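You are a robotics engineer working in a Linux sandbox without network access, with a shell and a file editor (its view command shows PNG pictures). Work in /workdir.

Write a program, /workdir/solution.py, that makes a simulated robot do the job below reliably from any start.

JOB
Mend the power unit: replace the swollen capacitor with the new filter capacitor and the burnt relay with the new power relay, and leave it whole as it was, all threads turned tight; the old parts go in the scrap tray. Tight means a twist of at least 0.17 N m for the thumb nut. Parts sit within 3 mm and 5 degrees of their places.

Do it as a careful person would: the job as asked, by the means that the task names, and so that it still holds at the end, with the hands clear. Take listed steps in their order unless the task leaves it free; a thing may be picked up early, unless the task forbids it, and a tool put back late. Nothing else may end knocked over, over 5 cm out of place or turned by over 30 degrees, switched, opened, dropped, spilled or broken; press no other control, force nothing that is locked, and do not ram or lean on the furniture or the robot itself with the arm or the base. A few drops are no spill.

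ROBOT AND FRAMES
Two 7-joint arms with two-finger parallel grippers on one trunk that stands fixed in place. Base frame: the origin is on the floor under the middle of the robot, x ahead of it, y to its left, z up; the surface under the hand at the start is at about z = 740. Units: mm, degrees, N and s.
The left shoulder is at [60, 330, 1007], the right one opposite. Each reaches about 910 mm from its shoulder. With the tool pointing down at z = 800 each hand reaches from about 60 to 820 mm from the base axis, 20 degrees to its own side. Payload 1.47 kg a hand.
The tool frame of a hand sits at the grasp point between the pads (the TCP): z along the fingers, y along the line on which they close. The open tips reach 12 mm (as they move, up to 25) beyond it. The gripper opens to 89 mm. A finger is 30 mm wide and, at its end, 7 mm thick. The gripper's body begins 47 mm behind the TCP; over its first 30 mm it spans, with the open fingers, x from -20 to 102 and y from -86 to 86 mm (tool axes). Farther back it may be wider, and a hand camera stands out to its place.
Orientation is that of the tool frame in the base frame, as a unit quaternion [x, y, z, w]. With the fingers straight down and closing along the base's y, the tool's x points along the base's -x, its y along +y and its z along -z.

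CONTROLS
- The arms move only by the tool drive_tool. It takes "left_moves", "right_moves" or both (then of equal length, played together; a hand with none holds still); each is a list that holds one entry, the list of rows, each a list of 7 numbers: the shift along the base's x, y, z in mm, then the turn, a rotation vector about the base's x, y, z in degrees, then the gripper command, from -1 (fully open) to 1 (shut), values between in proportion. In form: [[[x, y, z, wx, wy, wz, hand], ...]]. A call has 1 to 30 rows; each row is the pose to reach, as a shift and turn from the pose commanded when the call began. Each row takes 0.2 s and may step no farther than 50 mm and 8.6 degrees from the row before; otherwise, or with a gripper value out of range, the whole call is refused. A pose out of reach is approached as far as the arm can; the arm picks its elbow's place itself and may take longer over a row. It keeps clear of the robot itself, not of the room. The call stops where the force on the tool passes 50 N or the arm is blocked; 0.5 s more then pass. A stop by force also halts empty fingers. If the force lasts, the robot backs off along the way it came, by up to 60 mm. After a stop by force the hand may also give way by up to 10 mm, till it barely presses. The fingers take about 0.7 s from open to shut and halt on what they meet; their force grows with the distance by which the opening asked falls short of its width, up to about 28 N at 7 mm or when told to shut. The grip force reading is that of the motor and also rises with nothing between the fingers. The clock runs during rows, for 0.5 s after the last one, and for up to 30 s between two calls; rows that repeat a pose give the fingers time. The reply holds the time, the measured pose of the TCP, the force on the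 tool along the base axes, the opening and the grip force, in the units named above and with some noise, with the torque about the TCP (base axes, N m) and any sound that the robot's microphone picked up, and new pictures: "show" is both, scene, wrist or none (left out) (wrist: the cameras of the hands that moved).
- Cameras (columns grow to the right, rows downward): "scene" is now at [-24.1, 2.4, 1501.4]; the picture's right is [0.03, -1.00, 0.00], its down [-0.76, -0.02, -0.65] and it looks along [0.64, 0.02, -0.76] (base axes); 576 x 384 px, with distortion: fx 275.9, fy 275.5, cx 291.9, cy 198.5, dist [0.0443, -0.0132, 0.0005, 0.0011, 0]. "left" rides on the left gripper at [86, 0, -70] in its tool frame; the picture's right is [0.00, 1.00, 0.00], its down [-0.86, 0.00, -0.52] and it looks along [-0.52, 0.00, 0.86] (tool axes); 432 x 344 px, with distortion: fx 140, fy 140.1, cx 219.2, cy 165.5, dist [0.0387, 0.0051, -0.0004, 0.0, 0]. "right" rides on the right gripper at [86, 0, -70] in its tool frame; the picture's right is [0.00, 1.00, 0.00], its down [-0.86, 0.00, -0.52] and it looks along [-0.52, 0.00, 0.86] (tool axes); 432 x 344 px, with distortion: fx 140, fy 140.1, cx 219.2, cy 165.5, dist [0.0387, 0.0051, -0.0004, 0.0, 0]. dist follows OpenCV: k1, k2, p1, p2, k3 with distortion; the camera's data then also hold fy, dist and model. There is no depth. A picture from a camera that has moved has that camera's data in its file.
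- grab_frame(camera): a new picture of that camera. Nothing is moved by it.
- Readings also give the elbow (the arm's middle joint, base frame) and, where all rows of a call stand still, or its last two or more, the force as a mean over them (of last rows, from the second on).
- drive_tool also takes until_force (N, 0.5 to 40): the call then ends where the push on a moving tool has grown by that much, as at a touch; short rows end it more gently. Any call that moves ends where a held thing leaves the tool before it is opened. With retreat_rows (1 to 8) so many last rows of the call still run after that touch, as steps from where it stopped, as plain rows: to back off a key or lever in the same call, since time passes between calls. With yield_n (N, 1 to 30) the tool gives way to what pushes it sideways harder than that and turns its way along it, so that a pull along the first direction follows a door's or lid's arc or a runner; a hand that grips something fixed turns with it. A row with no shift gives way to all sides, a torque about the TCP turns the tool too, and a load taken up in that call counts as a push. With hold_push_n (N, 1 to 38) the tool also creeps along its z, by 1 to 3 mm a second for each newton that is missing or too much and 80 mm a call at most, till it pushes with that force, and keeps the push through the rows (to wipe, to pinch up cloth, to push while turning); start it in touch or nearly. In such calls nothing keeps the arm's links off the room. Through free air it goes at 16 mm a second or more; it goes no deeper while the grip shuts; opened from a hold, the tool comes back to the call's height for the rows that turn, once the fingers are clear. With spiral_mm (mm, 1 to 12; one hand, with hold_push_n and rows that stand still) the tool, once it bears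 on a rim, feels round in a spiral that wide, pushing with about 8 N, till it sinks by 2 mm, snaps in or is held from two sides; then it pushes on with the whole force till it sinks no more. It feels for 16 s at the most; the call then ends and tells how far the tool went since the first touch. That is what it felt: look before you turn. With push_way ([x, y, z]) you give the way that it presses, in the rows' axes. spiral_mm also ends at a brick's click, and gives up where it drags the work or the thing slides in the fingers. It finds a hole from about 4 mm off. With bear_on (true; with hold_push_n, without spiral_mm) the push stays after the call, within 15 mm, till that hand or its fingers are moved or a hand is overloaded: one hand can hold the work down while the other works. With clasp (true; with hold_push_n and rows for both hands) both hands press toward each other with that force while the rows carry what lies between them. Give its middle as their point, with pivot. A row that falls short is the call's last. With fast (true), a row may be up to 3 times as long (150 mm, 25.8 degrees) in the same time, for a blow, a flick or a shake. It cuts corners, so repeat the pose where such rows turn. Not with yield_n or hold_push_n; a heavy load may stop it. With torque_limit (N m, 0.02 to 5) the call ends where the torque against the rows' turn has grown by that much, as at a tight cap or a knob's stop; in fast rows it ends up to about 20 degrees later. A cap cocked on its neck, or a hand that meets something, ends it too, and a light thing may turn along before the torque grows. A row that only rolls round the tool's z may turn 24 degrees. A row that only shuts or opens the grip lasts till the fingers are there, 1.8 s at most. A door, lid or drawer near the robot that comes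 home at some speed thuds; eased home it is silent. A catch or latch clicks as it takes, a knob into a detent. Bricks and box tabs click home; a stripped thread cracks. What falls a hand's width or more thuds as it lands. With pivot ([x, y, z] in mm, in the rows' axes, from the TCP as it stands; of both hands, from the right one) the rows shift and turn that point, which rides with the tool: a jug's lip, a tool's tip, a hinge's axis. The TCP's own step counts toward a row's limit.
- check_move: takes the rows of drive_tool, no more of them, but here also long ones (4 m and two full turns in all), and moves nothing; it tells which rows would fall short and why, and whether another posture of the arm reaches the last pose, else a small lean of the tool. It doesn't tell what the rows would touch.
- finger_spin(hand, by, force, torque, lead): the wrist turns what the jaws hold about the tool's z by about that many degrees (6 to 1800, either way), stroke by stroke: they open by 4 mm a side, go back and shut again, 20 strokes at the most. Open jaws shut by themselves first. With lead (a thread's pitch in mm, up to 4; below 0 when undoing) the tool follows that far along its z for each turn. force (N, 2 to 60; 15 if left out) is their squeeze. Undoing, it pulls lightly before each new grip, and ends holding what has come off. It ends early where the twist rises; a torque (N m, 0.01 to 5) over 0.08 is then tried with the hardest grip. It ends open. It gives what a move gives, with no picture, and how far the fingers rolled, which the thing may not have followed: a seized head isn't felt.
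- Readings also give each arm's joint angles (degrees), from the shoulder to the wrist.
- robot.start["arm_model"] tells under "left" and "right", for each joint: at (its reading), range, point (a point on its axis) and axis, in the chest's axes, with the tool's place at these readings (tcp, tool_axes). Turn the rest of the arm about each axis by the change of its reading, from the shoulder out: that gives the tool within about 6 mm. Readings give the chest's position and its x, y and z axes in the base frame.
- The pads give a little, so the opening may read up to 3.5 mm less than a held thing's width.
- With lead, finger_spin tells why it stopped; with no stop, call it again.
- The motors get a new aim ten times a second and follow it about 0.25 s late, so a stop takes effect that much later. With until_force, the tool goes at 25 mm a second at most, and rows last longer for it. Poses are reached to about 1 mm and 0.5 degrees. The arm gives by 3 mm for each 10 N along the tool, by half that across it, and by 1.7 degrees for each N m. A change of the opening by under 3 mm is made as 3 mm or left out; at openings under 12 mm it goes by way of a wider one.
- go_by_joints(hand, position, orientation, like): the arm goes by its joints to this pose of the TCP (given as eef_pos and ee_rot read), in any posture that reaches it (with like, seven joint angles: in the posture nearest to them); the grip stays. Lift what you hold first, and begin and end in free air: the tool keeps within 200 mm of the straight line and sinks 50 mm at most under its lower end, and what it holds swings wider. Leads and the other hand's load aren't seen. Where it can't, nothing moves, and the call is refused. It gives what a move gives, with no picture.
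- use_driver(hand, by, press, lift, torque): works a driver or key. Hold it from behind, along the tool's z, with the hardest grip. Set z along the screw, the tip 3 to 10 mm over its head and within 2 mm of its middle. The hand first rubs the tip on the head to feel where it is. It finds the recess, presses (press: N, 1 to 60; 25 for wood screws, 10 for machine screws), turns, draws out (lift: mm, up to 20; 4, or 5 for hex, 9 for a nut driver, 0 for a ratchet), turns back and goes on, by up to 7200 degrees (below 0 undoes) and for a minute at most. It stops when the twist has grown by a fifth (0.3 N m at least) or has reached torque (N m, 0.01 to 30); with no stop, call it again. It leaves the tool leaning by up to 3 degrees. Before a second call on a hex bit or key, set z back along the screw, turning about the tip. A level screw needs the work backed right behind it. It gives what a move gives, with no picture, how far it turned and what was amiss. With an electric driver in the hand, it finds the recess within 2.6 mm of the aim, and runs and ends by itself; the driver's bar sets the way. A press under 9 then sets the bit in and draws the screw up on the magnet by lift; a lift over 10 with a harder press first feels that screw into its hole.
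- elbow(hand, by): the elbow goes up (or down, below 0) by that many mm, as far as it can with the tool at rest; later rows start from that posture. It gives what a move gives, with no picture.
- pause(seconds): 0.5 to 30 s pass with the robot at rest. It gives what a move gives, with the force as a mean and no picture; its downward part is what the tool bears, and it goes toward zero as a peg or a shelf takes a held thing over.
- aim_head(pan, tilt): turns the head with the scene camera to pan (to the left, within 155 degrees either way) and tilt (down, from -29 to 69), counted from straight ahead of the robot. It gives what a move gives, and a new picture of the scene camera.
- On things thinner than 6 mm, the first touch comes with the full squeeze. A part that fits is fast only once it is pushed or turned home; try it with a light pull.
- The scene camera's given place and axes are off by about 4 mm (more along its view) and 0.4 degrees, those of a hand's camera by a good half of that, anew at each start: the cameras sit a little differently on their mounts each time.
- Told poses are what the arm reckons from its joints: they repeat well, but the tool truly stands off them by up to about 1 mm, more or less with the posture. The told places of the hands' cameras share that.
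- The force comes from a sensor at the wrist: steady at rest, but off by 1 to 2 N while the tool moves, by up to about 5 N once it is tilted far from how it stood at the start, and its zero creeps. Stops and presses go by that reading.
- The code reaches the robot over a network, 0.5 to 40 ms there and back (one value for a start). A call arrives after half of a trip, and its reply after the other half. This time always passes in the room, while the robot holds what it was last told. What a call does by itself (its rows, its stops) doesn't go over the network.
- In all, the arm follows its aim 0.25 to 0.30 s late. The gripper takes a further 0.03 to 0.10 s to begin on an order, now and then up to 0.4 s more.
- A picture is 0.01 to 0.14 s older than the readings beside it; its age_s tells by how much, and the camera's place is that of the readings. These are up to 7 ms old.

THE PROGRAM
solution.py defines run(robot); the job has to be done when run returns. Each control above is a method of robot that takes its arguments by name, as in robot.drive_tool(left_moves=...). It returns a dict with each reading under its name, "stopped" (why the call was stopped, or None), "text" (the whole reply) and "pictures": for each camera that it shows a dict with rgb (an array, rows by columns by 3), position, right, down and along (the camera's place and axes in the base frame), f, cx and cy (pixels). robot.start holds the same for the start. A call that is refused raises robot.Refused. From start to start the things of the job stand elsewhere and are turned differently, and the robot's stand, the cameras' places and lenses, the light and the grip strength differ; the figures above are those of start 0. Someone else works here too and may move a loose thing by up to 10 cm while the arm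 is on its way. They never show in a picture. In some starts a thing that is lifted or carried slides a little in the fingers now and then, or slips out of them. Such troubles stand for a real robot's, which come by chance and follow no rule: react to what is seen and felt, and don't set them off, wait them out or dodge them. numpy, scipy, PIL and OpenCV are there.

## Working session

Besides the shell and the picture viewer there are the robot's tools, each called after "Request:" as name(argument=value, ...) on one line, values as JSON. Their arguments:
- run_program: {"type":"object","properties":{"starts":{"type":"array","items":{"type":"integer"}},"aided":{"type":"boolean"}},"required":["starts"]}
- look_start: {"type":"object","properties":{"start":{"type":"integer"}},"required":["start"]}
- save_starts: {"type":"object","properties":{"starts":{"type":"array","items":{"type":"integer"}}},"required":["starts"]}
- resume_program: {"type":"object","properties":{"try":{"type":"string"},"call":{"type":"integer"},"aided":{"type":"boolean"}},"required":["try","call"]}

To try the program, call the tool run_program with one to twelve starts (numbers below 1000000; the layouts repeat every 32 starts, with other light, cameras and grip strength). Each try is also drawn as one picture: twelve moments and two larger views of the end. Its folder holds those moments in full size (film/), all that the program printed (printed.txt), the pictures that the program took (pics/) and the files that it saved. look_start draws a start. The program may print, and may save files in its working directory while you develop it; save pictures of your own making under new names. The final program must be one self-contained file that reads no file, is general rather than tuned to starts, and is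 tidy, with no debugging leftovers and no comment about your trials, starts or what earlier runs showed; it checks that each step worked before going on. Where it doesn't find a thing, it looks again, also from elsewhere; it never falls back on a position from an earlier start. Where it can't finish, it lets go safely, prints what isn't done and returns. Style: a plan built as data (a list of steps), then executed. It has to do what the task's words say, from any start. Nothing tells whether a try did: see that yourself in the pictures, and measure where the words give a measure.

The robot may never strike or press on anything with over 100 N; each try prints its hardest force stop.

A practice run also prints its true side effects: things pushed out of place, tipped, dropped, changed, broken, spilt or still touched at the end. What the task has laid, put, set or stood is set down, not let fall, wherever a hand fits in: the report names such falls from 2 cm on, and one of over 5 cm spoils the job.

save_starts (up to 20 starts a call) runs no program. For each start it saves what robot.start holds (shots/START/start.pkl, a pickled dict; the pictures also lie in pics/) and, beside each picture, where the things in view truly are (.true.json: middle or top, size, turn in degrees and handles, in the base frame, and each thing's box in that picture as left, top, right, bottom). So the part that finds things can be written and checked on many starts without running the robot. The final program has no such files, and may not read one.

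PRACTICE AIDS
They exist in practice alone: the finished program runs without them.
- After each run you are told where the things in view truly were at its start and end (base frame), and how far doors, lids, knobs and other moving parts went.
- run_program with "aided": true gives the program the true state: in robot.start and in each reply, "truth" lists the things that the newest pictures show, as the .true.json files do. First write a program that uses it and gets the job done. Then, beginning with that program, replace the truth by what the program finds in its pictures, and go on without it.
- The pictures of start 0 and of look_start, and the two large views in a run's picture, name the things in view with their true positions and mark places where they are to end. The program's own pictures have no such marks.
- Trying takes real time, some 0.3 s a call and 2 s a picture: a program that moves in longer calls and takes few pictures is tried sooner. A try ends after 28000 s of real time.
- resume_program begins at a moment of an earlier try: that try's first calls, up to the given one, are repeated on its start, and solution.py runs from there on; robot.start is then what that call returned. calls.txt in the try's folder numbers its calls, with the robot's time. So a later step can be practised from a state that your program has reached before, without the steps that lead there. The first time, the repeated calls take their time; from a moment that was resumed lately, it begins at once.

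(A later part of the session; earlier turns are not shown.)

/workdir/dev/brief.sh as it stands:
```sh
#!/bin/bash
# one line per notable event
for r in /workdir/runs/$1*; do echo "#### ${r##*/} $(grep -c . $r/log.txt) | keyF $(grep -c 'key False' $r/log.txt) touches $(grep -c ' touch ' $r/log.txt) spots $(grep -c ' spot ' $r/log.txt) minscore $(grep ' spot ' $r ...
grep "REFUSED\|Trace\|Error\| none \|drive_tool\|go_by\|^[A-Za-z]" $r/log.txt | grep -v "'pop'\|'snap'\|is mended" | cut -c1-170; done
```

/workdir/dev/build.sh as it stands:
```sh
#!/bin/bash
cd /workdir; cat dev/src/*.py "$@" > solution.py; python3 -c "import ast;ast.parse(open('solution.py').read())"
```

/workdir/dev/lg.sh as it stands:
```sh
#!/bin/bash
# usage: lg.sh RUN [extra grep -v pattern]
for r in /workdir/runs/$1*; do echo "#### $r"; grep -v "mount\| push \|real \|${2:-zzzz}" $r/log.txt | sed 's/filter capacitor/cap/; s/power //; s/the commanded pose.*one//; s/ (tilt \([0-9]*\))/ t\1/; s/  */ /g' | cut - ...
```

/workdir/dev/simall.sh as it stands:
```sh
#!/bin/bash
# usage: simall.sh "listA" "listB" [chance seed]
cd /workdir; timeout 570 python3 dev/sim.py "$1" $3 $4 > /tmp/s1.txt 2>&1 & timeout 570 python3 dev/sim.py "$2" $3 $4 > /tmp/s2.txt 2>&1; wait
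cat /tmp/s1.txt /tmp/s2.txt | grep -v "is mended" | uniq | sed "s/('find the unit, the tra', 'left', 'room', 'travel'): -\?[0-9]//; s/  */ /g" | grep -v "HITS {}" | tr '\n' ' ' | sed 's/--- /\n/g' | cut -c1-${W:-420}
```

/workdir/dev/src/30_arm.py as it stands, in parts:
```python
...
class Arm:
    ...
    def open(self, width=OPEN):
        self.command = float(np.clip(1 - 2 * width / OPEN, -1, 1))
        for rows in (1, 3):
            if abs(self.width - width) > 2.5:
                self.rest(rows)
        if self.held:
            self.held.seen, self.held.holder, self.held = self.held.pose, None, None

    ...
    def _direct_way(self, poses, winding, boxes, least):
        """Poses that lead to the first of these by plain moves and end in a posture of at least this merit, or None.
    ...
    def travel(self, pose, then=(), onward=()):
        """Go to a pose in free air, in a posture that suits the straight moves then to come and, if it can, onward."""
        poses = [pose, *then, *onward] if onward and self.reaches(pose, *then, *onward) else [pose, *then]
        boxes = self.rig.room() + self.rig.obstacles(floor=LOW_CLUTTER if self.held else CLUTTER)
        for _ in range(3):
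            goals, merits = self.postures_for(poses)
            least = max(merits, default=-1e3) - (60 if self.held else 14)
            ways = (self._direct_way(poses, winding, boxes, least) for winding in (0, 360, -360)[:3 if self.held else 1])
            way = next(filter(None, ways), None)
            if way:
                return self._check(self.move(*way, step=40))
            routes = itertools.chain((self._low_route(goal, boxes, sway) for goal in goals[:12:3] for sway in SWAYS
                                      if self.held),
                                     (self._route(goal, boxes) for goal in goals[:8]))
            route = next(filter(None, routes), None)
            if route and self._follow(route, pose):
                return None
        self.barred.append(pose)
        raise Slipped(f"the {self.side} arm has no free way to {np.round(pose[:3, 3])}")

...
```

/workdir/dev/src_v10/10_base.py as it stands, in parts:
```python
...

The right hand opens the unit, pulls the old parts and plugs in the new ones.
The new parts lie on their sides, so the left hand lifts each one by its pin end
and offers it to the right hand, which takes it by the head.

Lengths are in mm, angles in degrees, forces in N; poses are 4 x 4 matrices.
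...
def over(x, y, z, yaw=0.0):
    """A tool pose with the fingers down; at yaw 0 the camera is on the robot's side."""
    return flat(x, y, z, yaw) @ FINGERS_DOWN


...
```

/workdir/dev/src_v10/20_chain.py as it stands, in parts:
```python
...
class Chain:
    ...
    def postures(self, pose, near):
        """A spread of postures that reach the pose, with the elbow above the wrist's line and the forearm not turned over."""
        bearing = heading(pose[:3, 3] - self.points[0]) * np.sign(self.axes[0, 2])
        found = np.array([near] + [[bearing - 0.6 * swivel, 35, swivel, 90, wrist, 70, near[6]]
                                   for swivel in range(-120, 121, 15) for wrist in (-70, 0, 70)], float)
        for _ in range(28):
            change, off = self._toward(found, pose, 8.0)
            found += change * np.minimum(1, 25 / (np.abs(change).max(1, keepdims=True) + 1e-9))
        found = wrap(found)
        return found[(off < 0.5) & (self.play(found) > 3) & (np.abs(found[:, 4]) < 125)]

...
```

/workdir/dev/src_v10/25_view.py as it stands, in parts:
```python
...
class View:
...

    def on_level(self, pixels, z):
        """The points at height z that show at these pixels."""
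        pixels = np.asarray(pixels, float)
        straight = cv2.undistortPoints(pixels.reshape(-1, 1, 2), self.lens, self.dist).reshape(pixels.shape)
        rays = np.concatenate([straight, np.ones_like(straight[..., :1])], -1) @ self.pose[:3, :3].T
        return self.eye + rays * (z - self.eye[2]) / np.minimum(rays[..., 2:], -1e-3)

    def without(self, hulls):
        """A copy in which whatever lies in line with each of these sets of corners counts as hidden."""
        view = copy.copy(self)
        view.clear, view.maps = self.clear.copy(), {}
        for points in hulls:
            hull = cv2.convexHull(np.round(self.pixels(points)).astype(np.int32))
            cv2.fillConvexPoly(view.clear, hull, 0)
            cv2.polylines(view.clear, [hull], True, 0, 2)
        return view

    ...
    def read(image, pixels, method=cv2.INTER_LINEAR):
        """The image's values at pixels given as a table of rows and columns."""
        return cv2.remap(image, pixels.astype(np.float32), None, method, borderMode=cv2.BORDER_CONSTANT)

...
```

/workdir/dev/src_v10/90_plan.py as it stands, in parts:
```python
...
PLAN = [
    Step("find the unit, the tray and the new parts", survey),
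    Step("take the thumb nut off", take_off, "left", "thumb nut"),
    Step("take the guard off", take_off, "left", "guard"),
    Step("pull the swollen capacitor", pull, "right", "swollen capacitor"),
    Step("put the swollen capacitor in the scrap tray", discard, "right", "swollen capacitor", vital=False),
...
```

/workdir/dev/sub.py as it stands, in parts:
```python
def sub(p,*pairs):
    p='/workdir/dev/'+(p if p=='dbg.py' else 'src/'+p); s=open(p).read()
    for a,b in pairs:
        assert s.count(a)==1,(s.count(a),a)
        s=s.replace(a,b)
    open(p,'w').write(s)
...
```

```bash
cd /workdir/dev; grep -l on_level *.py; cat > /tmp/e.py <<'E'
from sub import *
sub('10_base.py',('''The right hand opens the unit, pulls the old parts and plugs in the new ones.
The new parts lie on their sides, so the left hand lifts each one by its pin end
and offers it to the right hand, which takes it by the head.
''','''The left hand takes the thumb nut and the guard off and puts them back. The right hand pulls the old parts,
sets them in the tray and plugs in the new ones. These lie on their sides, so the left hand lifts each one by
its pin end and offers it to the right hand, which takes it by the head.

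Things are found by fitting their shapes to the pictures of the hand cameras, anew before each step.
The steps are listed in PLAN, at the end.
'''))
sub('20_chain.py',('''"""A spread of postures that reach the pose, with the elbow above the wrist's line and the forearm not turned over."""''','''"""A spread of postures that reach the pose, with the elbow up and the forearm not turned over."""'''))
sub('30_arm.py',('''            ways = (self._direct_way(poses, winding, boxes, least) for winding in (0, 360, -360)[:3 if self.held else 1])
            way = next(filter(None, ways), None)
''','''            windings = (0, 360, -360) if self.held else (0,)
            way = next(filter(None, (self._direct_way(poses, winding, boxes, least) for winding in windings)), None)
'''))
s=open('src/25_view.py').read()
a=s.index('    def on_level('); b=s.index('    def without(self')
open('src/25_view.py','w').write(s[:a]+s[b:])
E
PYTHONPATH=. python3 /tmp/e.py; ./build.sh; awk 'length>120{print FILENAME": "FNR": "$0}' src/*.py; cd ..; (W=230 timeout 570 dev/simall.sh "range(0,16)" "range(16,32)" 2>&1 | cut -c1-150 | tail -40)
```

```text
start 0 seed 0 Traceback (most recent call last):  File "/workdir/dev/sim.py", line 180, in one  try: run(s)  ~~~^^^  File "sol", line 2137, in run  F
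start 1 seed 0 Traceback (most recent call last):  File "/workdir/dev/sim.py", line 180, in one  try: run(s)  ~~~^^^  File "sol", line 2137, in run  F
start 2 seed 0 Traceback (most recent call last):  File "/workdir/dev/sim.py", line 180, in one  try: run(s)  ~~~^^^  File "sol", line 2137, in run  F
start 3 seed 0 Traceback (most recent call last):  File "/workdir/dev/sim.py", line 180, in one  try: run(s)  ~~~^^^  File "sol", line 2137, in run  F
start 4 seed 0 Traceback (most recent call last):  File "/workdir/dev/sim.py", line 180, in one  try: run(s)  ~~~^^^  File "sol", line 2137, in run  F
start 5 seed 0 Traceback (most recent call last):  File "/workdir/dev/sim.py", line 180, in one  try: run(s)  ~~~^^^  File "sol", line 2137, in run  F
start 6 seed 0 Traceback (most recent call last):  File "/workdir/dev/sim.py", line 180, in one  try: run(s)  ~~~^^^  File "sol", line 2137, in run  F
start 7 seed 0 Traceback (most recent call last):  File "/workdir/dev/sim.py", line 180, in one  try: run(s)  ~~~^^^  File "sol", line 2137, in run  F
start 8 seed 0 Traceback (most recent call last):  File "/workdir/dev/sim.py", line 180, in one  try: run(s)  ~~~^^^  File "sol", line 2137, in run  F
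start 9 seed 0 Traceback (most recent call last):  File "/workdir/dev/sim.py", line 180, in one  try: run(s)  ~~~^^^  File "sol", line 2137, in run  F
start 10 seed 0 Traceback (most recent call last):  File "/workdir/dev/sim.py", line 180, in one  try: run(s)  ~~~^^^  File "sol", line 2137, in run  
start 11 seed 0 Traceback (most recent call last):  File "/workdir/dev/sim.py", line 180, in one  try: run(s)  ~~~^^^  File "sol", line 2137, in run  
start 12 seed 0 Traceback (most recent call last):  File "/workdir/dev/sim.py", line 180, in one  try: run(s)  ~~~^^^  File "sol", line 2137, in run  
start 13 seed 0 Traceback (most recent call last):  File "/workdir/dev/sim.py", line 180, in one  try: run(s)  ~~~^^^  File "sol", line 2137, in run  
start 14 seed 0 Traceback (most recent call last):  File "/workdir/dev/sim.py", line 180, in one  try: run(s)  ~~~^^^  File "sol", line 2137, in run  
start 15 seed 0 Traceback (most recent call last):  File "/workdir/dev/sim.py", line 180, in one  try: run(s)  ~~~^^^  File "sol", line 2137, in run  
start 16 seed 0 Traceback (most recent call last):  File "/workdir/dev/sim.py", line 180, in one  try: run(s)  ~~~^^^  File "sol", line 2137, in run  
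start 17 seed 0 Traceback (most recent call last):  File "/workdir/dev/sim.py", line 180, in one  try: run(s)  ~~~^^^  File "sol", line 2137, in run  
start 18 seed 0 Traceback (most recent call last):  File "/workdir/dev/sim.py", line 180, in one  try: run(s)  ~~~^^^  File "sol", line 2137, in run  
start 19 seed 0 Traceback (most recent call last):  File "/workdir/dev/sim.py", line 180, in one  try: run(s)  ~~~^^^  File "sol", line 2137, in run  
start 20 seed 0 Traceback (most recent call last):  File "/workdir/dev/sim.py", line 180, in one  try: run(s)  ~~~^^^  File "sol", line 2137, in run  
start 21 seed 0 Traceback (most recent call last):  File "/workdir/dev/sim.py", line 180, in one  try: run(s)  ~~~^^^  File "sol", line 2137, in run  
start 22 seed 0 Traceback (most recent call last):  File "/workdir/dev/sim.py", line 180, in one  try: run(s)  ~~~^^^  File "sol", line 2137, in run  
start 23 seed 0 Traceback (most recent call last):  File "/workdir/dev/sim.py", line 180, in one  try: run(s)  ~~~^^^  File "sol", line 2137, in run  
start 24 seed 0 Traceback (most recent call last):  File "/workdir/dev/sim.py", line 180, in one  try: run(s)  ~~~^^^  File "sol", line 2137, in run  
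start 25 seed 0 Traceback (most recent call last):  File "/workdir/dev/sim.py", line 180, in one  try: run(s)  ~~~^^^  File "sol", line 2137, in run  
start 26 seed 0 Traceback (most recent call last):  File "/workdir/dev/sim.py", line 180, in one  try: run(s)  ~~~^^^  File "sol", line 2137, in run  
start 27 seed 0 Traceback (most recent call last):  File "/workdir/dev/sim.py", line 180, in one  try: run(s)  ~~~^^^  File "sol", line 2137, in run  
start 28 seed 0 Traceback (most recent call last):  File "/workdir/dev/sim.py", line 180, in one  try: run(s)  ~~~^^^  File "sol", line 2137, in run  
start 29 seed 0 Traceback (most recent call last):  File "/workdir/dev/sim.py", line 180, in one  try: run(s)  ~~~^^^  File "sol", line 2137, in run  
start 30 seed 0 Traceback (most recent call last):  File "/workdir/dev/sim.py", line 180, in one  try: run(s)  ~~~^^^  File "sol", line 2137, in run  
start 31 seed 0 Traceback (most recent call last):  File "/workdir/dev/sim.py", line 180, in one  try: run(s)  ~~~^^^  File "sol", line 2137, in run  
```

```bash
cd /workdir; W=1200 dev/simall.sh "range(0,1)" "range(1,2)" 2>&1 | tail -3; sed -n 1,200p dev/sim.py
```

```text
start 0 seed 0 Traceback (most recent call last):  File "/workdir/dev/sim.py", line 180, in one  try: run(s)  ~~~^^^  File "sol", line 2137, in run  File "/workdir/dev/sim.py", line 165, in carry_out  try: _co(g,step)  ~~~^^^^^^^^  File "sol", line 2109, in carry_out  File "sol", line 2055, in renew  File "sol", line 1810, in hand_over  File "sol", line 1428, in held_pose  File "sol", line 492, in likeness AttributeError: 'Dummy' object has no attribute 'eye'   calls 110 looks 12 t 224 cpu 6 carried 1343 mean h 66 max h 141 least inland 85 risk 0.19  offer [100. -30. 55.] 
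start 1 seed 0 Traceback (most recent call last):  File "/workdir/dev/sim.py", line 180, in one  try: run(s)  ~~~^^^  File "sol", line 2137, in run  File "/workdir/dev/sim.py", line 165, in carry_out  try: _co(g,step)  ~~~^^^^^^^^  File "sol", line 2109, in carry_out  File "sol", line 2055, in renew  File "sol", line 1810, in hand_over  File "sol", line 1428, in held_pose  File "sol", line 492, in likeness AttributeError: 'Dummy' object has no attribute 'eye'   calls 109 looks 12 t 227 cpu 7 carried 1072 mean h 72 max h 139 least inland 85 risk 0.23  offer [120. -30. 100.] 
"""Offline kinematic sim: vision = truth, contacts stubbed. usage: sim.py starts [drop chance] [seed] [v]"""
import os; os.environ["OMP_NUM_THREADS"]=os.environ["OPENBLAS_NUM_THREADS"]="1"
import sys, glob, pickle, json, time, traceback
exec(compile("".join(open(f).read() for f in sorted(glob.glob('/workdir/dev/src/*.py'))), "sol", "exec"))
open('/tmp/sol_sim.py','w').write("".join(open(f).read() for f in sorted(glob.glob('/workdir/dev/src/*.py'))))
np.set_printoptions(precision=0, suppress=True, linewidth=200)
LAY=pickle.load(open('/workdir/dev/layouts.pkl','rb'))
V=False
class Dummy:
    def __init__(s,sim,tool): s.sim,s.tool=sim,tool
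    def shows(s,name,pts):
        pts=np.array(pts,float); pts[...,2]=TABLE+3
        return np.where(distance_to(s.sim.holder,pts)>3,1.0,-1.0)
class Sim:
    class Refused(Exception): pass
    def __init__(s,n,chance,seed):
        s.start=pickle.load(open(f'/workdir/shots/{n}/start.pkl','rb')); s.n=n; s.chance=chance; s.rnd=np.random.default_rng([n,seed])
        s.ch={a:Chain(s.start,a) for a in("left","right")}; s.q={a:np.array(s.start[a+"_joint angles"]) for a in s.ch}; s.w={a:88.7 for a in s.ch}
        s.t=0; s.calls=0; s.events=[]; s.hits={}; s.carry=[]; s.where=""
        T={t['name']:t for f in glob.glob(f'/workdir/shots/{n}/pics/*.true.json') for t in json.load(open(f))['things']}
        h=T.get('spares holder'); s.holder=[box(flat(*h['centre'][:2],yaw=h['yaw']),(-36,36),(-62,62),(0,5))] if h else []
        if n==25: LAY[n,'poster']=flat(832,-30,yaw=6)
        if n==10: LAY[n,'poster']=flat(850,60)
        for k,nm,z,h in (('cap','filter capacitor',755,14),('relay','power relay',753,11)):
            t=T[nm]; yaw=t['yaw']
            if k=='cap' and abs(wrap(heading(-LAY[n,k][:3,2])-yaw))>40: yaw=heading(-LAY[n,k][:3,2])
            LAY[n,k]=flat(*t['centre'][:2],z,yaw)@turn(y=-90)@shift(z=-h)
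        u=T['power unit']['centre'] if 'power unit' in T else LAY[n,'unit'][:3,3]; tr=T.get('scrap tray')
        s.world={"power unit":flat(*u[:2]),"scrap tray":flat(*tr['centre'][:2],yaw=tr['yaw']) if tr else LAY[n,'tray'],"poster":LAY[n,'poster'],"filter capacitor":LAY[n,'cap'],"power relay":LAY[n,'relay']}
        s.intray=set(); s.counted=set(); s.lost=set()
        for a in s.ch:
            p=shift(*s.start[a+"_eef_pos"]); p[:3,:3]=Rot.from_quat(s.start[a+"_ee_rot"]).as_matrix()
            s.q[a]=s.ch[a].follow(s.q[a],[p]*3)[0,-1]
    def reply(s,stopped=None):
        r=dict(stopped=stopped,time_s=s.t); s.calls+=1
        for a in s.ch:
            p=s.ch[a].forward(s.q[a])[0][0]
            r.update({a+"_eef_pos":p[:3,3],a+"_ee_rot":Rot.from_matrix(p[:3,:3]).as_quat(),a+"_joint angles":s.q[a],a+"_width":s.w[a],a+"_force":np.zeros(3),a+"_ft_torque":np.zeros(3),a+"_gripper_force":0})
        return r
    def true(s,t): return t.pose if t.holder or t.fitted else s.world.get(t.name)
    def passed(s,a,path):
        arm=getattr(s.rig,a); g=s.rig
        if not g.table: return
        hand=arm.balls(); m,r=arm.chain.balls(path,hand)
        B={"table":[box(LEVEL,*g.table,(600,TABLE))],"room":g.room()[1:],"holder":s.holder}
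        for t in g.things:
            p=s.true(t)
            if p is not None and not t.holder and t.name not in s.intray|s.lost: B[t.name]=[Box(p@b,h) for b,h in t.bounds]
        fr=sys._getframe(); names=[]
        while fr: names.append(fr.f_code.co_name); fr=fr.f_back
        if "travel" in names or "withdraw" in names:
            for k,b in B.items():
                gap=(distance_to(b,m)-r).min()
                if gap<1: key=(s.where,a,k,"travel" if "travel" in names else "withdraw"); s.hits[key]=min(s.hits.get(key,9),round(gap))
        if arm.held and len(path)>1:
            tools=arm.chain.forward(path)[0]; mid=(tools@arm.held.grip@arm.held.bounds[0].pose)[:,:3,3]
            d=np.linalg.norm(np.diff(mid,axis=0),axis=1)
            s.carry+=[(arm.held.name,x,p[2]-TABLE,g.inland(p)) for x,p in zip(d,mid[1:])]
            if "travel" in names and s.rnd.random()<s.chance*d.sum()/300 and not s.dropped.get(a):
                s.drop(a,arm.held,mid[s.rnd.choice(len(d),p=d/d.sum())+1])
    dropped={}
    def drop(s,a,piece,mid):
        g=s.rig; high=max(mid[2]-TABLE-piece.width/2,3); s.w[a]=0
        others=[Box(s.true(t)@b,h) for t in g.things if t is not piece and not t.holder and s.true(t) is not None and t.name not in s.intray|s.lost for b,h in t.bounds]
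        way=turn(z=s.rnd.uniform(0,360))[:3,0]*high*(0.3 if piece.name=="guard" else 0.9)*s.rnd.exponential()
        rest=piece.rests[s.rnd.choice(len(piece.rests),p=[.15,.2,.65] if piece.pins else [.45,.35,.2] if piece.is_round else [.7,.05,.15,.1])]
        if piece.pins and abs(rest[2,2])<.5: rest=rest@turn(z=s.rnd.uniform(0,360) if piece.is_round else 90*s.rnd.integers(4))
        pose=turn(z=s.rnd.uniform(0,360))@rest; pose=shift(*-carry(pose,piece.bounds[0].pose[:3,3])[:2])@pose
        pts=np.array(list(itertools.product(*[np.linspace(-h,h,5) for h in piece.bounds[0].half])))
        if piece.is_round: pts[:,:2]*=np.minimum(1,piece.width/2/np.maximum(np.linalg.norm(pts[:,:2],axis=1,keepdims=True),1e-6))
        pts=carry(pose@piece.bounds[0].pose,pts)
        def free(xy): return distance_to(others,pts+(*xy,TABLE)).min()>0
        xy=mid[:2].copy()
        while not free(xy): xy+=unit_vector(xy-g.unit.middle[:2]+s.rnd.normal(size=2))*2
        for _ in range(int(np.linalg.norm(way)/2)):
            if free(xy+2*unit_vector(way[:2])): xy+=2*unit_vector(way[:2])
        s.world[piece.name]=shift(*xy,TABLE)@pose
        if g.inland(xy)<0: s.lost.add(piece.name)
        s.events.append(f"DROP {piece.name} h{high:.0f} -> rel {xy-g.unit.middle[:2]} up {rest[2,:3]}"+" FLOOR"*(piece.name in s.lost))
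        if V: print("   ",s.events[-1])
    def drive_tool(s,left_moves=None,right_moves=None,**o):
        a="left" if left_moves else "right"; rows=np.array((left_moves or right_moves)[0]); arm=getattr(s.rig,a); aim=arm.aim; poses=[]
        st=np.diff(np.vstack([np.zeros(7),rows]),axis=0)
        assert len(rows)<=30 and np.linalg.norm(st[:,:3],axis=1).max()<50, "row too long"
        for r in rows:
            p=turn(*r[3:6])@aim; p[:3,3]=aim[:3,3]+r[:3]; poses.append(p)
        for p,q in zip([aim]+poses,poses): assert np.linalg.norm(rotvec(q@inv(p)))<8.6,"turn too long"
        path=s.ch[a].follow(s.q[a],[x for p,q in zip([aim]+poses,poses) for x in poses_between(p,q,12,4)])[0]; s.t+=0.2*len(rows)+0.5
        if s.ch[a].play(path).min()<=0:
            s.events.append(f"REACH {s.where} {a}"); return s.reply("out of reach")
        s.passed(a,np.vstack([s.q[a],path])); s.q[a]=path[-1]; w=(1-rows[-1,6])*OPEN/2
        if w<1:
            if s.w[a]>1 or not arm.held:
                tip=carry(poses[-1],(0,0,12)); w=0
                for t in s.rig.pieces.values():
                    p=s.true(t)
                    if p is not None and t.name not in s.intray|s.lost and (t is arm.held or (not arm.held and distance_to([Box(p@t.bounds[0].pose,t.bounds[0].half)],tip)<16 and not(t.fitted and t.name=="guard" and s.rig.pieces["thumb nut"].fitted) and not (t.pins and t.fitted and s.rig.pieces["guard"].fitted))): w=t.width
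            else: w=0
        s.w[a]=w
        return s.reply()
    def go_by_joints(s,hand,position,orientation,like):
        p=shift(*position); p[:3,:3]=Rot.from_quat(orientation).as_matrix()
        q=s.ch[hand].follow(np.array(like),[p]*3)[0,-1]
        if s.ch[hand].play(q)<=0: raise s.Refused()
        s.t+=1+np.abs(q-s.q[hand]).max()/40; s.passed(hand,np.linspace(s.q[hand],q,6)); s.q[hand]=q; return s.reply()
    def finger_spin(s,hand,**o): s.t+=60; return s.reply("come off twist")
def _look(a): a.rig.robot.t+=1; a.rig.robot.calls+=2; a.rig.robot.looks+=1; return Dummy(a.rig.robot,a.pose)
Arm.look=_look
def _spot(g,t,views,near=None):
    s=g.robot
    if t.pose is not None: t.recalled=t.pose
    t.seen=None if t.name in s.intray|s.lost else s.world.get(t.name)
    return t.seen is not None
Rig.regrip=lambda *a:None; Rig.spot=_spot; trace=lambda shape,pose,*a,**k:pose; Rig.refine_by_sockets=lambda g,v:None
def read_key(g,part,views):
    if len(views)==1 and (not part.is_round or g.robot.rnd.random()<.6): return False
    part.grip=part.grip@turn(z=g.robot.rnd.uniform(0,360) if part.is_round else 90*g.robot.rnd.integers(4)); return True
_open=Arm.open
def _open2(a,*x):
    p=a.held; _open(a,*x); s=a.rig.robot
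    if p:
        s.world[p.name]=p.seen
        if p.pins and not p.is_new and distance_to([box(s.world["scrap tray"],(-65,65),(-50,50),(0,60))],p.middle)<0: s.intray.add(p.name)
Arm.open=_open2
def _feel(a,goal,force=4,step=5):
    n=sys._getframe(1).f_code.co_name; left={"set_down":16,"drag_clear":10}.get(n,0)
    a._check(a.move(raised(goal,left),step=step)); return left
Arm.feel=_feel
_dc=drag_clear
def drag_clear(g,piece):
    s=g.robot; s.events.append("drag "+piece.name); mv=Arm.move
    if V: print("   drag from",piece.middle-g.unit.middle)
    def mv2(a,*goals,**o):
        if "hold_push_n" in o: s.world[piece.name]=shift(*(goals[-1]-a.aim)[:2,3]*.8)@s.world[piece.name]
        return mv(a,*goals,**o)
    Arm.move=mv2
    try: _dc(g,piece)
    finally: Arm.move=mv
def tray_has_gained(g,arm):
    s=g.robot
    if not g.inspect(arm,g.tray,150): raise Slipped("the scrap tray is out of reach")
    new=s.intray-s.counted; s.counted|=new
    for n in new: g.scrap=np.vstack([g.scrap,carry(inv(g.tray.pose),s.world[n][:3,3])+grid((-14,15),(-14,15),0,3).reshape(-1,3)])
    return bool(new)
def plug(g,part):
    se=Seating(g,part); a=part.holder
    w=20 if part.is_round else 7
    for o in((0,0,-w),(0,0,w),(0,0,0)): a.go(se.tool(8,o))
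    a.go(se.tool(0)); se.let_go()
def cover(g,guard):
    se=Seating(g,guard); guard.holder.go(se.tool(0)); se.let_go()
def thread_on_stud(se,step): se.arm.go(se.tool(5))
def tighten(arm,nut): arm.open(nut.width+16)
_la=lay_aside
def lay_aside(g,arm,*a,**k):
    p=arm.held; _la(g,arm,*a,**k)
    if V or not k: g.robot.events.append(f"laid {p.name[:9]}:{p.purpose} {p.middle[:2]-g.unit.middle[:2]}")
_op=offer
def offer(g,part,*a,**k):
    t=g.left.aim; _op(g,part,*a,**k)
    if t is not g.left.aim: g.robot.events.append(f"offer{'' if not k else '2'} {part.middle-g.on_table(0,0)}")
_co=carry_out
def carry_out(g,step):
    s=g.robot; s.where=step.what[:22]; t=time.process_time()
    try: _co(g,step)
    finally:
        if V: print("==",step.what,s.calls,"%.0fs cpu %.1f"%(s.t,time.process_time()-t))
_init=Rig.__init__
def _init2(g,robot): robot.rig=g; _init(g,robot)
Rig.__init__=_init2
_rt=Arm._route
def _rt2(a,*x):
    r=_rt(a,*x)
    if r and a.held: a.rig.robot.events.append(f"HIGHROUTE {a.rig.robot.where} {a.side}")
    return r
Arm._route=_rt2
def one(n,chance=0,seed=0):
    s=Sim(n,chance,seed); s.looks=0; t=time.process_time()
    print(f"--- start {n} seed {seed}")
    try: run(s)
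    except Exception: print(traceback.format_exc()[-900:])
    C=np.array([c[1:] for c in s.carry]+[(.1,50,100)]); risk=C[:,0]@np.exp(-C[:,2]/np.maximum(C[:,1]-12,3)/1.0)/300 if len(C) else 0
    print(f"   calls {s.calls} looks {s.looks} t {s.t:.0f} cpu {time.process_time()-t:.0f} carried {C[:,0].sum():.0f} mean h {C[:,0]@C[:,1]/C[:,0].sum():.0f} max h {C[:,1].max():.0f} least inland {C[:,2].min():.0f} risk {risk:.2f}")
    print("  ","; ".join(s.events)); 
    if s.hits: print("   HITS",s.hits)
    return s
if __name__=="__main__":
    V="v" in sys.argv; args=[a for a in sys.argv[1:] if a!="v"]
    for n in eval(args[0]): one(n,*(eval(a) for a in args[1:])); sys.stdout.flush()
```

```bash
cd /workdir; sed -i 's/^Rig.regrip=lambda \*a:None; /Rig.held_pose=lambda g,p,*v:p.pose; Rig.regrip=lambda *a:None; /' dev/sim.py; (W=400 timeout 570 dev/simall.sh "range(0,16)" "range(16,32)" > /tmp/sim.out 2>&1); grep -c "is mended" /tmp/sim.out; grep -E "HITS|REACH|HIGHR|Can't|Trace" /tmp/sim.out | cut -c1-300
```

```text
0
start 11 seed 0  calls 307 looks 30 t 461 cpu 17 carried 2849 mean h 69 max h 139 least inland 44 risk 0.61  offer [100. 30. 75.]; offer [120. -30. 100.]  HITS {0} 
start 22 seed 0  calls 322 looks 34 t 498 cpu 19 carried 3124 mean h 66 max h 139 least inland 39 risk 0.55  laid filter ca:move [-125. 5.]; offer [120. 90. 75.]; offer [120. -30. 100.]  HITS {0} 
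```

```bash
cd /workdir; cat dev/simall.sh; wc -l /tmp/sim.out; grep -vc "Not done" /tmp/sim.out; cut -c1-110 /tmp/sim.out | head -5; dev/build.sh dev/dbg.py; grep -n "def run" solution.py
```

```text
#!/bin/bash
# usage: simall.sh "listA" "listB" [chance seed]
cd /workdir; timeout 570 python3 dev/sim.py "$1" $3 $4 > /tmp/s1.txt 2>&1 & timeout 570 python3 dev/sim.py "$2" $3 $4 > /tmp/s2.txt 2>&1; wait
cat /tmp/s1.txt /tmp/s2.txt | grep -v "is mended" | uniq | sed "s/('find the unit, the tra', 'left', 'room', 'travel'): -\?[0-9]//; s/  */ /g" | grep -v "HITS {}" | tr '\n' ' ' | sed 's/--- /\n/g' | cut -c1-${W:-420}
33 /tmp/sim.out
33

start 0 seed 0  calls 282 looks 29 t 450 cpu 14 carried 2953 mean h 66 max h 141 least inland 85 risk 0.42  of
start 1 seed 0  calls 290 looks 30 t 450 cpu 18 carried 2756 mean h 69 max h 139 least inland 85 risk 0.52  of
start 2 seed 0  calls 332 looks 31 t 503 cpu 20 carried 2746 mean h 68 max h 139 least inland 84 risk 0.42  of
start 3 seed 0  calls 296 looks 30 t 490 cpu 22 carried 3168 mean h 71 max h 137 least inland 83 risk 0.77  of
2133:def run(robot):
2282:def run(robot):
```

Request:
run_program(starts=[336,321,329])

```text
start 336: the program ran to its end; ended at 858 s after 367 calls; force stops 0; side effects: none; picture: runs/054_start336/film.png
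truly, at the start (base frame, mm): vented guard middle [665.0, 32.0, 795.0], turned -90.0 degrees; filter capacitor middle [526.0, 148.0, 755.0], turned -153.0 degrees; power relay middle [626.0, 234.0, 756.0], turned -82.0 degrees; thumb nut middle [665.0, 32.0, 829.0], turned -90.0 degrees; burnt relay middle [634.0, 32.0, 788.0], turned -90.0 degrees; psu scrap top [577.0, -110.0, 744.0], turned 16.0 degrees; scrap tray middle [577.0, -110.0, 751.0], turned 16.0 degrees
truly, at the end (base frame, mm): vented guard middle [662.0, 31.0, 795.0], turned -91.0 degrees; power relay middle [631.0, 32.0, 788.0], turned -91.0 degrees; thumb nut middle [662.0, 31.0, 829.0], turned -129.0 degrees; swollen capacitor middle [623.0, -128.0, 759.0], turned 110.0 degrees; burnt relay middle [545.0, -120.0, 763.0], turned -73.0 degrees; psu scrap top [577.0, -110.0, 744.0], turned 16.0 degrees; microfibre cloth middle [623.0, -512.0, 853.0], its own corners [[530.0, -415.0, 853.0], [524.0, -600.0, 853.0], [710.0, -607.0, 853.0], [716.0, -422.0, 853.0]], 100% lying open; scrap tray middle [577.0, -110.0, 751.0], turned 16.0 degrees; spares holder middle [675.0, 287.0, 747.0], turned -82.0 degrees; power unit middle [663.0, 79.0, 785.0], turned -91.0 degrees
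The power unit is mended.

start 321: the program ran to its end; ended at 819 s after 341 calls; force stops 0; side effects: none; picture: runs/054_start321/film.png
truly, at the start (base frame, mm): vented guard middle [665.0, 82.0, 795.0], turned -90.0 degrees; filter capacitor middle [530.0, 141.0, 755.0], turned -57.0 degrees; power relay middle [672.0, 276.0, 753.0], turned 155.0 degrees; thumb nut middle [665.0, 82.0, 829.0], turned -90.0 degrees; burnt relay middle [634.0, 82.0, 788.0], turned -90.0 degrees; psu scrap top [690.0, -87.0, 744.0], turned -6.0 degrees; spares holder middle [631.0, 372.0, 747.0], turned -82.0 degrees; power unit middle [665.0, 130.0, 785.0], turned -90.0 degrees
truly, at the end (base frame, mm): vented guard middle [662.0, 81.0, 795.0], turned -91.0 degrees; filter capacitor middle [693.0, 80.0, 791.0], turned -91.0 degrees; power relay middle [631.0, 81.0, 788.0], turned -91.0 degrees; thumb nut middle [662.0, 81.0, 829.0], turned -107.0 degrees; swollen capacitor middle [715.0, -90.0, 759.0], turned -95.0 degrees; burnt relay middle [656.0, -85.0, 763.0], turned -96.0 degrees; psu scrap top [690.0, -87.0, 744.0], turned -6.0 degrees; microfibre cloth middle [623.0, -462.0, 853.0], its own corners [[530.0, -364.0, 853.0], [524.0, -550.0, 853.0], [710.0, -557.0, 853.0], [716.0, -371.0, 853.0]], 100% lying open; spares holder middle [631.0, 372.0, 747.0], turned -82.0 degrees; power unit middle [663.0, 129.0, 785.0], turned -91.0 degrees; scrap tray middle [690.0, -87.0, 751.0], turned -6.0 degrees
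truly, parts that move: socket clamp turns from 0 (shut) to 105 (open) degrees: -0 at the start, -0 to -0 on the way, -0 at the end
The power unit is mended.

start 329: the program ran to its end; ended at 924 s after 410 calls; force stops 0; side effects: none; picture: runs/054_start329/film.png
truly, at the start (base frame, mm): vented guard middle [665.0, 82.0, 795.0], turned -90.0 degrees; filter capacitor middle [555.0, 461.0, 755.0], turned 102.0 degrees; power relay middle [491.0, 193.0, 753.0], turned 137.0 degrees; thumb nut middle [665.0, 82.0, 829.0], turned -90.0 degrees; burnt relay middle [634.0, 82.0, 788.0], turned -90.0 degrees; psu scrap top [650.0, -89.0, 744.0], turned -32.0 degrees; power unit middle [665.0, 130.0, 785.0], turned -90.0 degrees; scrap tray middle [650.0, -89.0, 751.0], turned -32.0 degrees; spares holder middle [652.0, 317.0, 747.0], turned -100.0 degrees
truly, at the end (base frame, mm): vented guard middle [664.0, 81.0, 795.0], turned -90.0 degrees; power relay middle [633.0, 82.0, 788.0], turned -90.0 degrees; thumb nut middle [664.0, 81.0, 829.0], turned -127.0 degrees; swollen capacitor middle [677.0, -103.0, 759.0], turned -122.0 degrees; burnt relay middle [629.0, -74.0, 757.0], turned -122.0 degrees; psu scrap top [652.0, -88.0, 744.0], turned -32.0 degrees; microfibre cloth middle [623.0, -462.0, 853.0], its own corners [[530.0, -365.0, 853.0], [524.0, -550.0, 853.0], [710.0, -557.0, 853.0], [716.0, -372.0, 853.0]], 100% lying open; spares holder middle [652.0, 317.0, 747.0], turned -100.0 degrees; scrap tray middle [652.0, -88.0, 751.0], turned -32.0 degrees; power unit middle [664.0, 129.0, 785.0], turned -90.0 degrees
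plug in the filter capacitor: the filter capacitor slipped out of the left hand
The power unit is mended.
```

```bash
cd /workdir; dev/brief.sh 054; for s in 336 321 329; do dev/lg.sh 054_start$s | sed -n '/screw the thumb nut/,$p' | cut -c1-210; done; cat runs/054_start336/printed.txt | tail -5
```

```text
#### 054_start321 159 | keyF 1 touches 6 spots 26 minscore 0.86 0.9  | left:use left:use left:use left:use 
#### 054_start329 183 | keyF 4 touches 6 spots 31 minscore 0.9 0.94  | left:use left:move left:use left:use left:use left:use 
[107 343s] drive_tool {} stopped in row 12 (left hand): the held thing left the tool; the commanded pose is now the measured one z 794.7 w 0.0
plug in the filter capacitor: the filter capacitor slipped out of the left hand
#### 054_start336 163 | keyF 1 touches 6 spots 27 minscore 0.95 1.05  | left:use left:use left:use left:use 
== screw the thumb nut tight [321 647s]
[325 650s] v27 spot thumb nut at [490.1 9.4 746.4] yaw -269.4 tilt 0 [1.79, 1.78, 1.78] 0.3s
[329 654s] v28 spot thumb nut at [489.8 9.4 746.7] yaw 14.5 tilt 0 [1.78, 1.76, 1.76] 0.3s
[332 656s] v29 spot thumb nut at [489.6 9.2 746.8] yaw -87.9 tilt 0 [1.78, 1.77, 1.77] 0.3s
[335 658s] v30 spot thumb nut at [489.6 9.4 746.8] yaw -20.3 tilt 0 [1.78, 1.78, 1.77] 0.3s
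[339 664s] shut left 21.6 grip 24.6 [-0.2 0.9 0.8]
 pick left ('use', array([-0. , 0.1, 9.7]))
[343 672s] v31 held thumb nut moved [-0.8 0. 0.2] [0. 1.3 0. ] ERR
[343 672s] v31 spot unit at [662.4 78.2 784.3] yaw -91.6 tilt 0 [1.05, 1.05, 1.05] 0.4s
 [347 678s] touch [0. 5. 0.] xyh [0.7 4.7 7.7] rot [-0.3 -0. 0.2] F [-1.4 1.1 4. ] T [-40. 0. -10.] []
 [350 682s] touch [0. 0. 0.] xyh [0.2 0.4 6.2] rot [-0.1 0.1 0.2] F [-1.1 1.1 4.2] T [ 20. 120. -10.] []
[351 740s] finger_spin {'fingers rolled': 920.0, 'strokes': 6} None z 851.4 w 32.9
[352 809s] finger_spin {'fingers rolled': 1080.0, 'strokes': 7} None z 848.8 w 32.9
[353 841s] finger_spin {'fingers rolled': 182.0, 'strokes': 4} the twist at the wrist rose to the torque asked for z 848.3 w 32.9
[356 844s] shut left 22.1 grip 23.6 [ 0.7 0.4 -0.5]
== take the hands clear [360 848s]
The unit is mended.
== screw the thumb nut tight [302 607s]
[306 610s] v28 spot thumb nut at [524.7 25.3 746.6] yaw 87.7 tilt 0 [1.64, 1.64, 1.63] 0.3s
[310 614s] v29 spot thumb nut at [523.9 25.5 746.7] yaw -6.5 tilt 0 [1.69, 1.69, 1.69] 0.3s
[314 620s] shut left 22.0 grip 27.5 [-1.1 0.9 1.8]
 pick left ('use', array([ 0.1, -0.1, -6.5]))
[318 627s] v30 held thumb nut moved [-0.2 0. 0.3] [-0. 0.9 0. ] ERR
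[318 627s] v30 spot unit at [663.6 128.6 784.4] yaw -91.3 tilt 0 [0.98, 0.98, 0.98] 0.5s
 [322 633s] touch [0. 5. 0.] xyh [0.3 5.3 8.1] rot [-0.2 0.2 -0.3] F [-1.7 1. 4.5] T [ 10. 50. -10.] []
 [325 637s] touch [0. 0. 0.] xyh [0.1 0.3 6.5] rot [-0. 0.1 0.1] F [-2.1 1.2 4.5] T [-40. 40. 10.] []
[326 706s] finger_spin {'fingers rolled': 1100.0, 'strokes': 7} None z 851.3 w 32.9
[327 782s] finger_spin {'fingers rolled': 994.0, 'strokes': 8} None z 848.4 w 32.9
[328 805s] finger_spin {'fingers rolled': 63.0, 'strokes': 3} the twist at the wrist rose to the torque asked for z 848.3 w 33.6
[331 808s] shut left 21.7 grip 26.9 [-0.5 0.4 -0.6]
== take the hands clear [335 812s]
The unit is mended.
== screw the thumb nut tight [373 732s]
[377 736s] v38 spot thumb nut at [518.5 29.8 746.6] yaw -106.9 tilt 0 [1.67, 1.66, 1.66] 0.3s
[381 739s] v39 spot thumb nut at [518.2 29.7 746.6] yaw -108.9 tilt 0 [1.71, 1.7, 1.7] 0.3s
[385 746s] shut left 21.6 grip 27.5 [ 0.7 -1.2 1.9]
 pick left ('use', array([-0. , 0.1, 11.1]))
[389 753s] v40 held thumb nut moved [-0.2 0. 0.3] [-0. 0.7 0. ] ERR
[389 753s] v40 spot unit at [663.6 129.1 784.5] yaw -90.7 tilt 0 [0.94, 0.93, 0.93] 0.5s
 [393 759s] touch [0. 5. 0.] xyh [0.4 4.5 7.8] rot [ 0.1 -0. 0.2] F [-1. 0.4 4.4] T [-30. 20. -10.] []
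 [396 763s] touch [0. 0. 0.] xyh [-0.5 -0. 6.2] rot [ 0.2 -0. 0.2] F [-1.8 0.9 4.4] T [ 40. 70. -10.] []
[397 830s] finger_spin {'fingers rolled': 1100.0, 'strokes': 7} None z 850.0 w 32.9
[398 907s] finger_spin {'fingers rolled': 1029.0, 'strokes': 8} the twist at the wrist rose to the torque asked for z 847.3 w 32.9
[401 910s] shut left 21.6 grip 28.3 [ 0.1 0.2 -0.5]
== take the hands clear [405 914s]
The unit is mended.
The power unit is mended.
```

View /workdir/runs/054_start329/film.png

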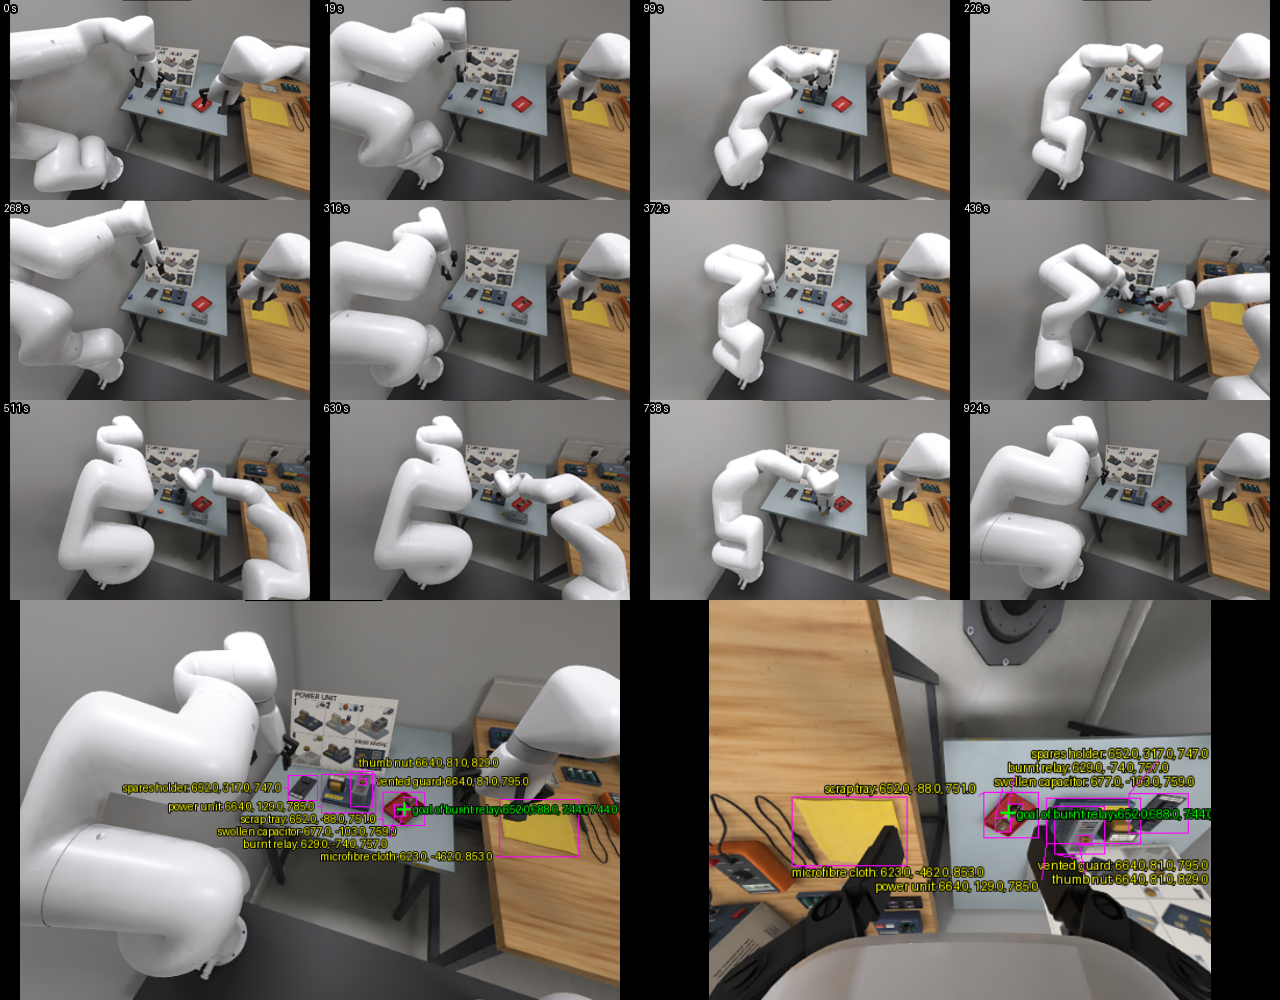

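```bash
cd /workdir; grep -h "tight test" runs/054_*/log.txt; grep -h "tight test" runs/03[3-6]_*/log.txt | head; cat dev/lg.sh; grep -h "let go" runs/054_*/log.txt
```

```text
   tight test stopped in row 3 (left hand): the torque grew by the amount  [  30. -120.   10.] [-50. -70. -80.]
   tight test stopped in row 3 (left hand): the torque grew by the amount  [ 50. 140.  40.] [ 30.  90. -50.]
   tight test stopped in row 3 (left hand): the torque grew by the amount  [  0. 130.   0.] [-70.   0. -40.]
   tight test stopped in row 3 (left hand): the torque grew by the amount  [-20. -70.  80.] [ 20. -30.   0.]
   tight test stopped in row 15 (left hand): the torque grew by the amount [-70. -40. -30.] [-20. -20. -50.]
   tight test None [-40. -30.  20.] [ -90. -130.  120.]
   tight test None [-140.  -90.   70.] [ -20. -180.   90.]
   tight test None [120. -60.  60.] [ -40. -170.   60.]
   tight test None [   0. -150.   70.] [ -60. -170.  150.]
   tight test stopped in row 3 (left hand): the torque grew by the amount  [ 230. -180.   30.] [ 210. -160.  -30.]
   tight test stopped in row 2 (left hand): the torque grew by the amount  [ 10. -30.  60.] [ -70. -100.  -10.]
   tight test stopped in row 2 (left hand): the torque grew by the amount  [-10. -10.  60.] [ -70. -120.   10.]
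   tight test stopped in row 14 (left hand): the torque grew by the amount [-110. -130.   30.] [ -70. -110.  -40.]
#!/bin/bash
# usage: lg.sh RUN [extra grep -v pattern]
for r in /workdir/runs/$1*; do echo "#### $r"; grep -v "mount\| push \|real \|${2:-zzzz}" $r/log.txt | sed 's/filter capacitor/cap/; s/power //; s/the commanded pose.*one//; s/ (tilt \([0-9]*\))/ t\1/; s/  */ /g' | cut -c1-190; done
   [153 408s] let go xyh [-0.3  0.8 -0.1] rot [ 0.5 -1.1  0.1] F [ 1.4  1.2 -2. ] T [-30. -10.   0.] []
   [255 542s] let go xyh [0.9 0.1 0.4] rot [ 0.4 -0.9 -0.1] F [ 1.2  1.4 -0.1] T [  10. -140.  -10.] []
   [299 603s] let go xyh [ 0.2  0.4 -0.7] rot [-0.2  0.   0.1] F [-1.4  2.1  3.6] T [-40. 100.  60.] []
   [228 514s] let go xyh [-0.1  0.1 -0.6] rot [ 0.5 -0.4  5.3] F [ 1.2  1.1 -0.1] T [50. 30. 10.] []
   [327 646s] let go xyh [-0.1  0.1  0.7] rot [ 0.7 -0.7  0.1] F [1.6 0.8 0.3] T [ 70. -40.  20.] []
   [370 729s] let go xyh [ 0.6  0.  -1.6] rot [0.1 0.3 0.2] F [0.5 0.5 4.6] T [110. 270. -30.] []
   [167 431s] let go xyh [-0.2 -0.1  0.4] rot [ 0.5 -1.1  2.1] F [ 1.6  1.  -2.5] T [-10. -10.   0.] []
   [277 572s] let go xyh [ 0.9  0.1 -0.1] rot [ 0.5 -1.3 -0.1] F [ 0.8  0.8 -2.9] T [ 50. -90.  10.] []
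   [318 643s] let go xyh [ 0.8 -0.  -1.2] rot [-0.   0.1  0.2] F [-0.3 -0.2  3.9] T [130. -70. -20.] []
```

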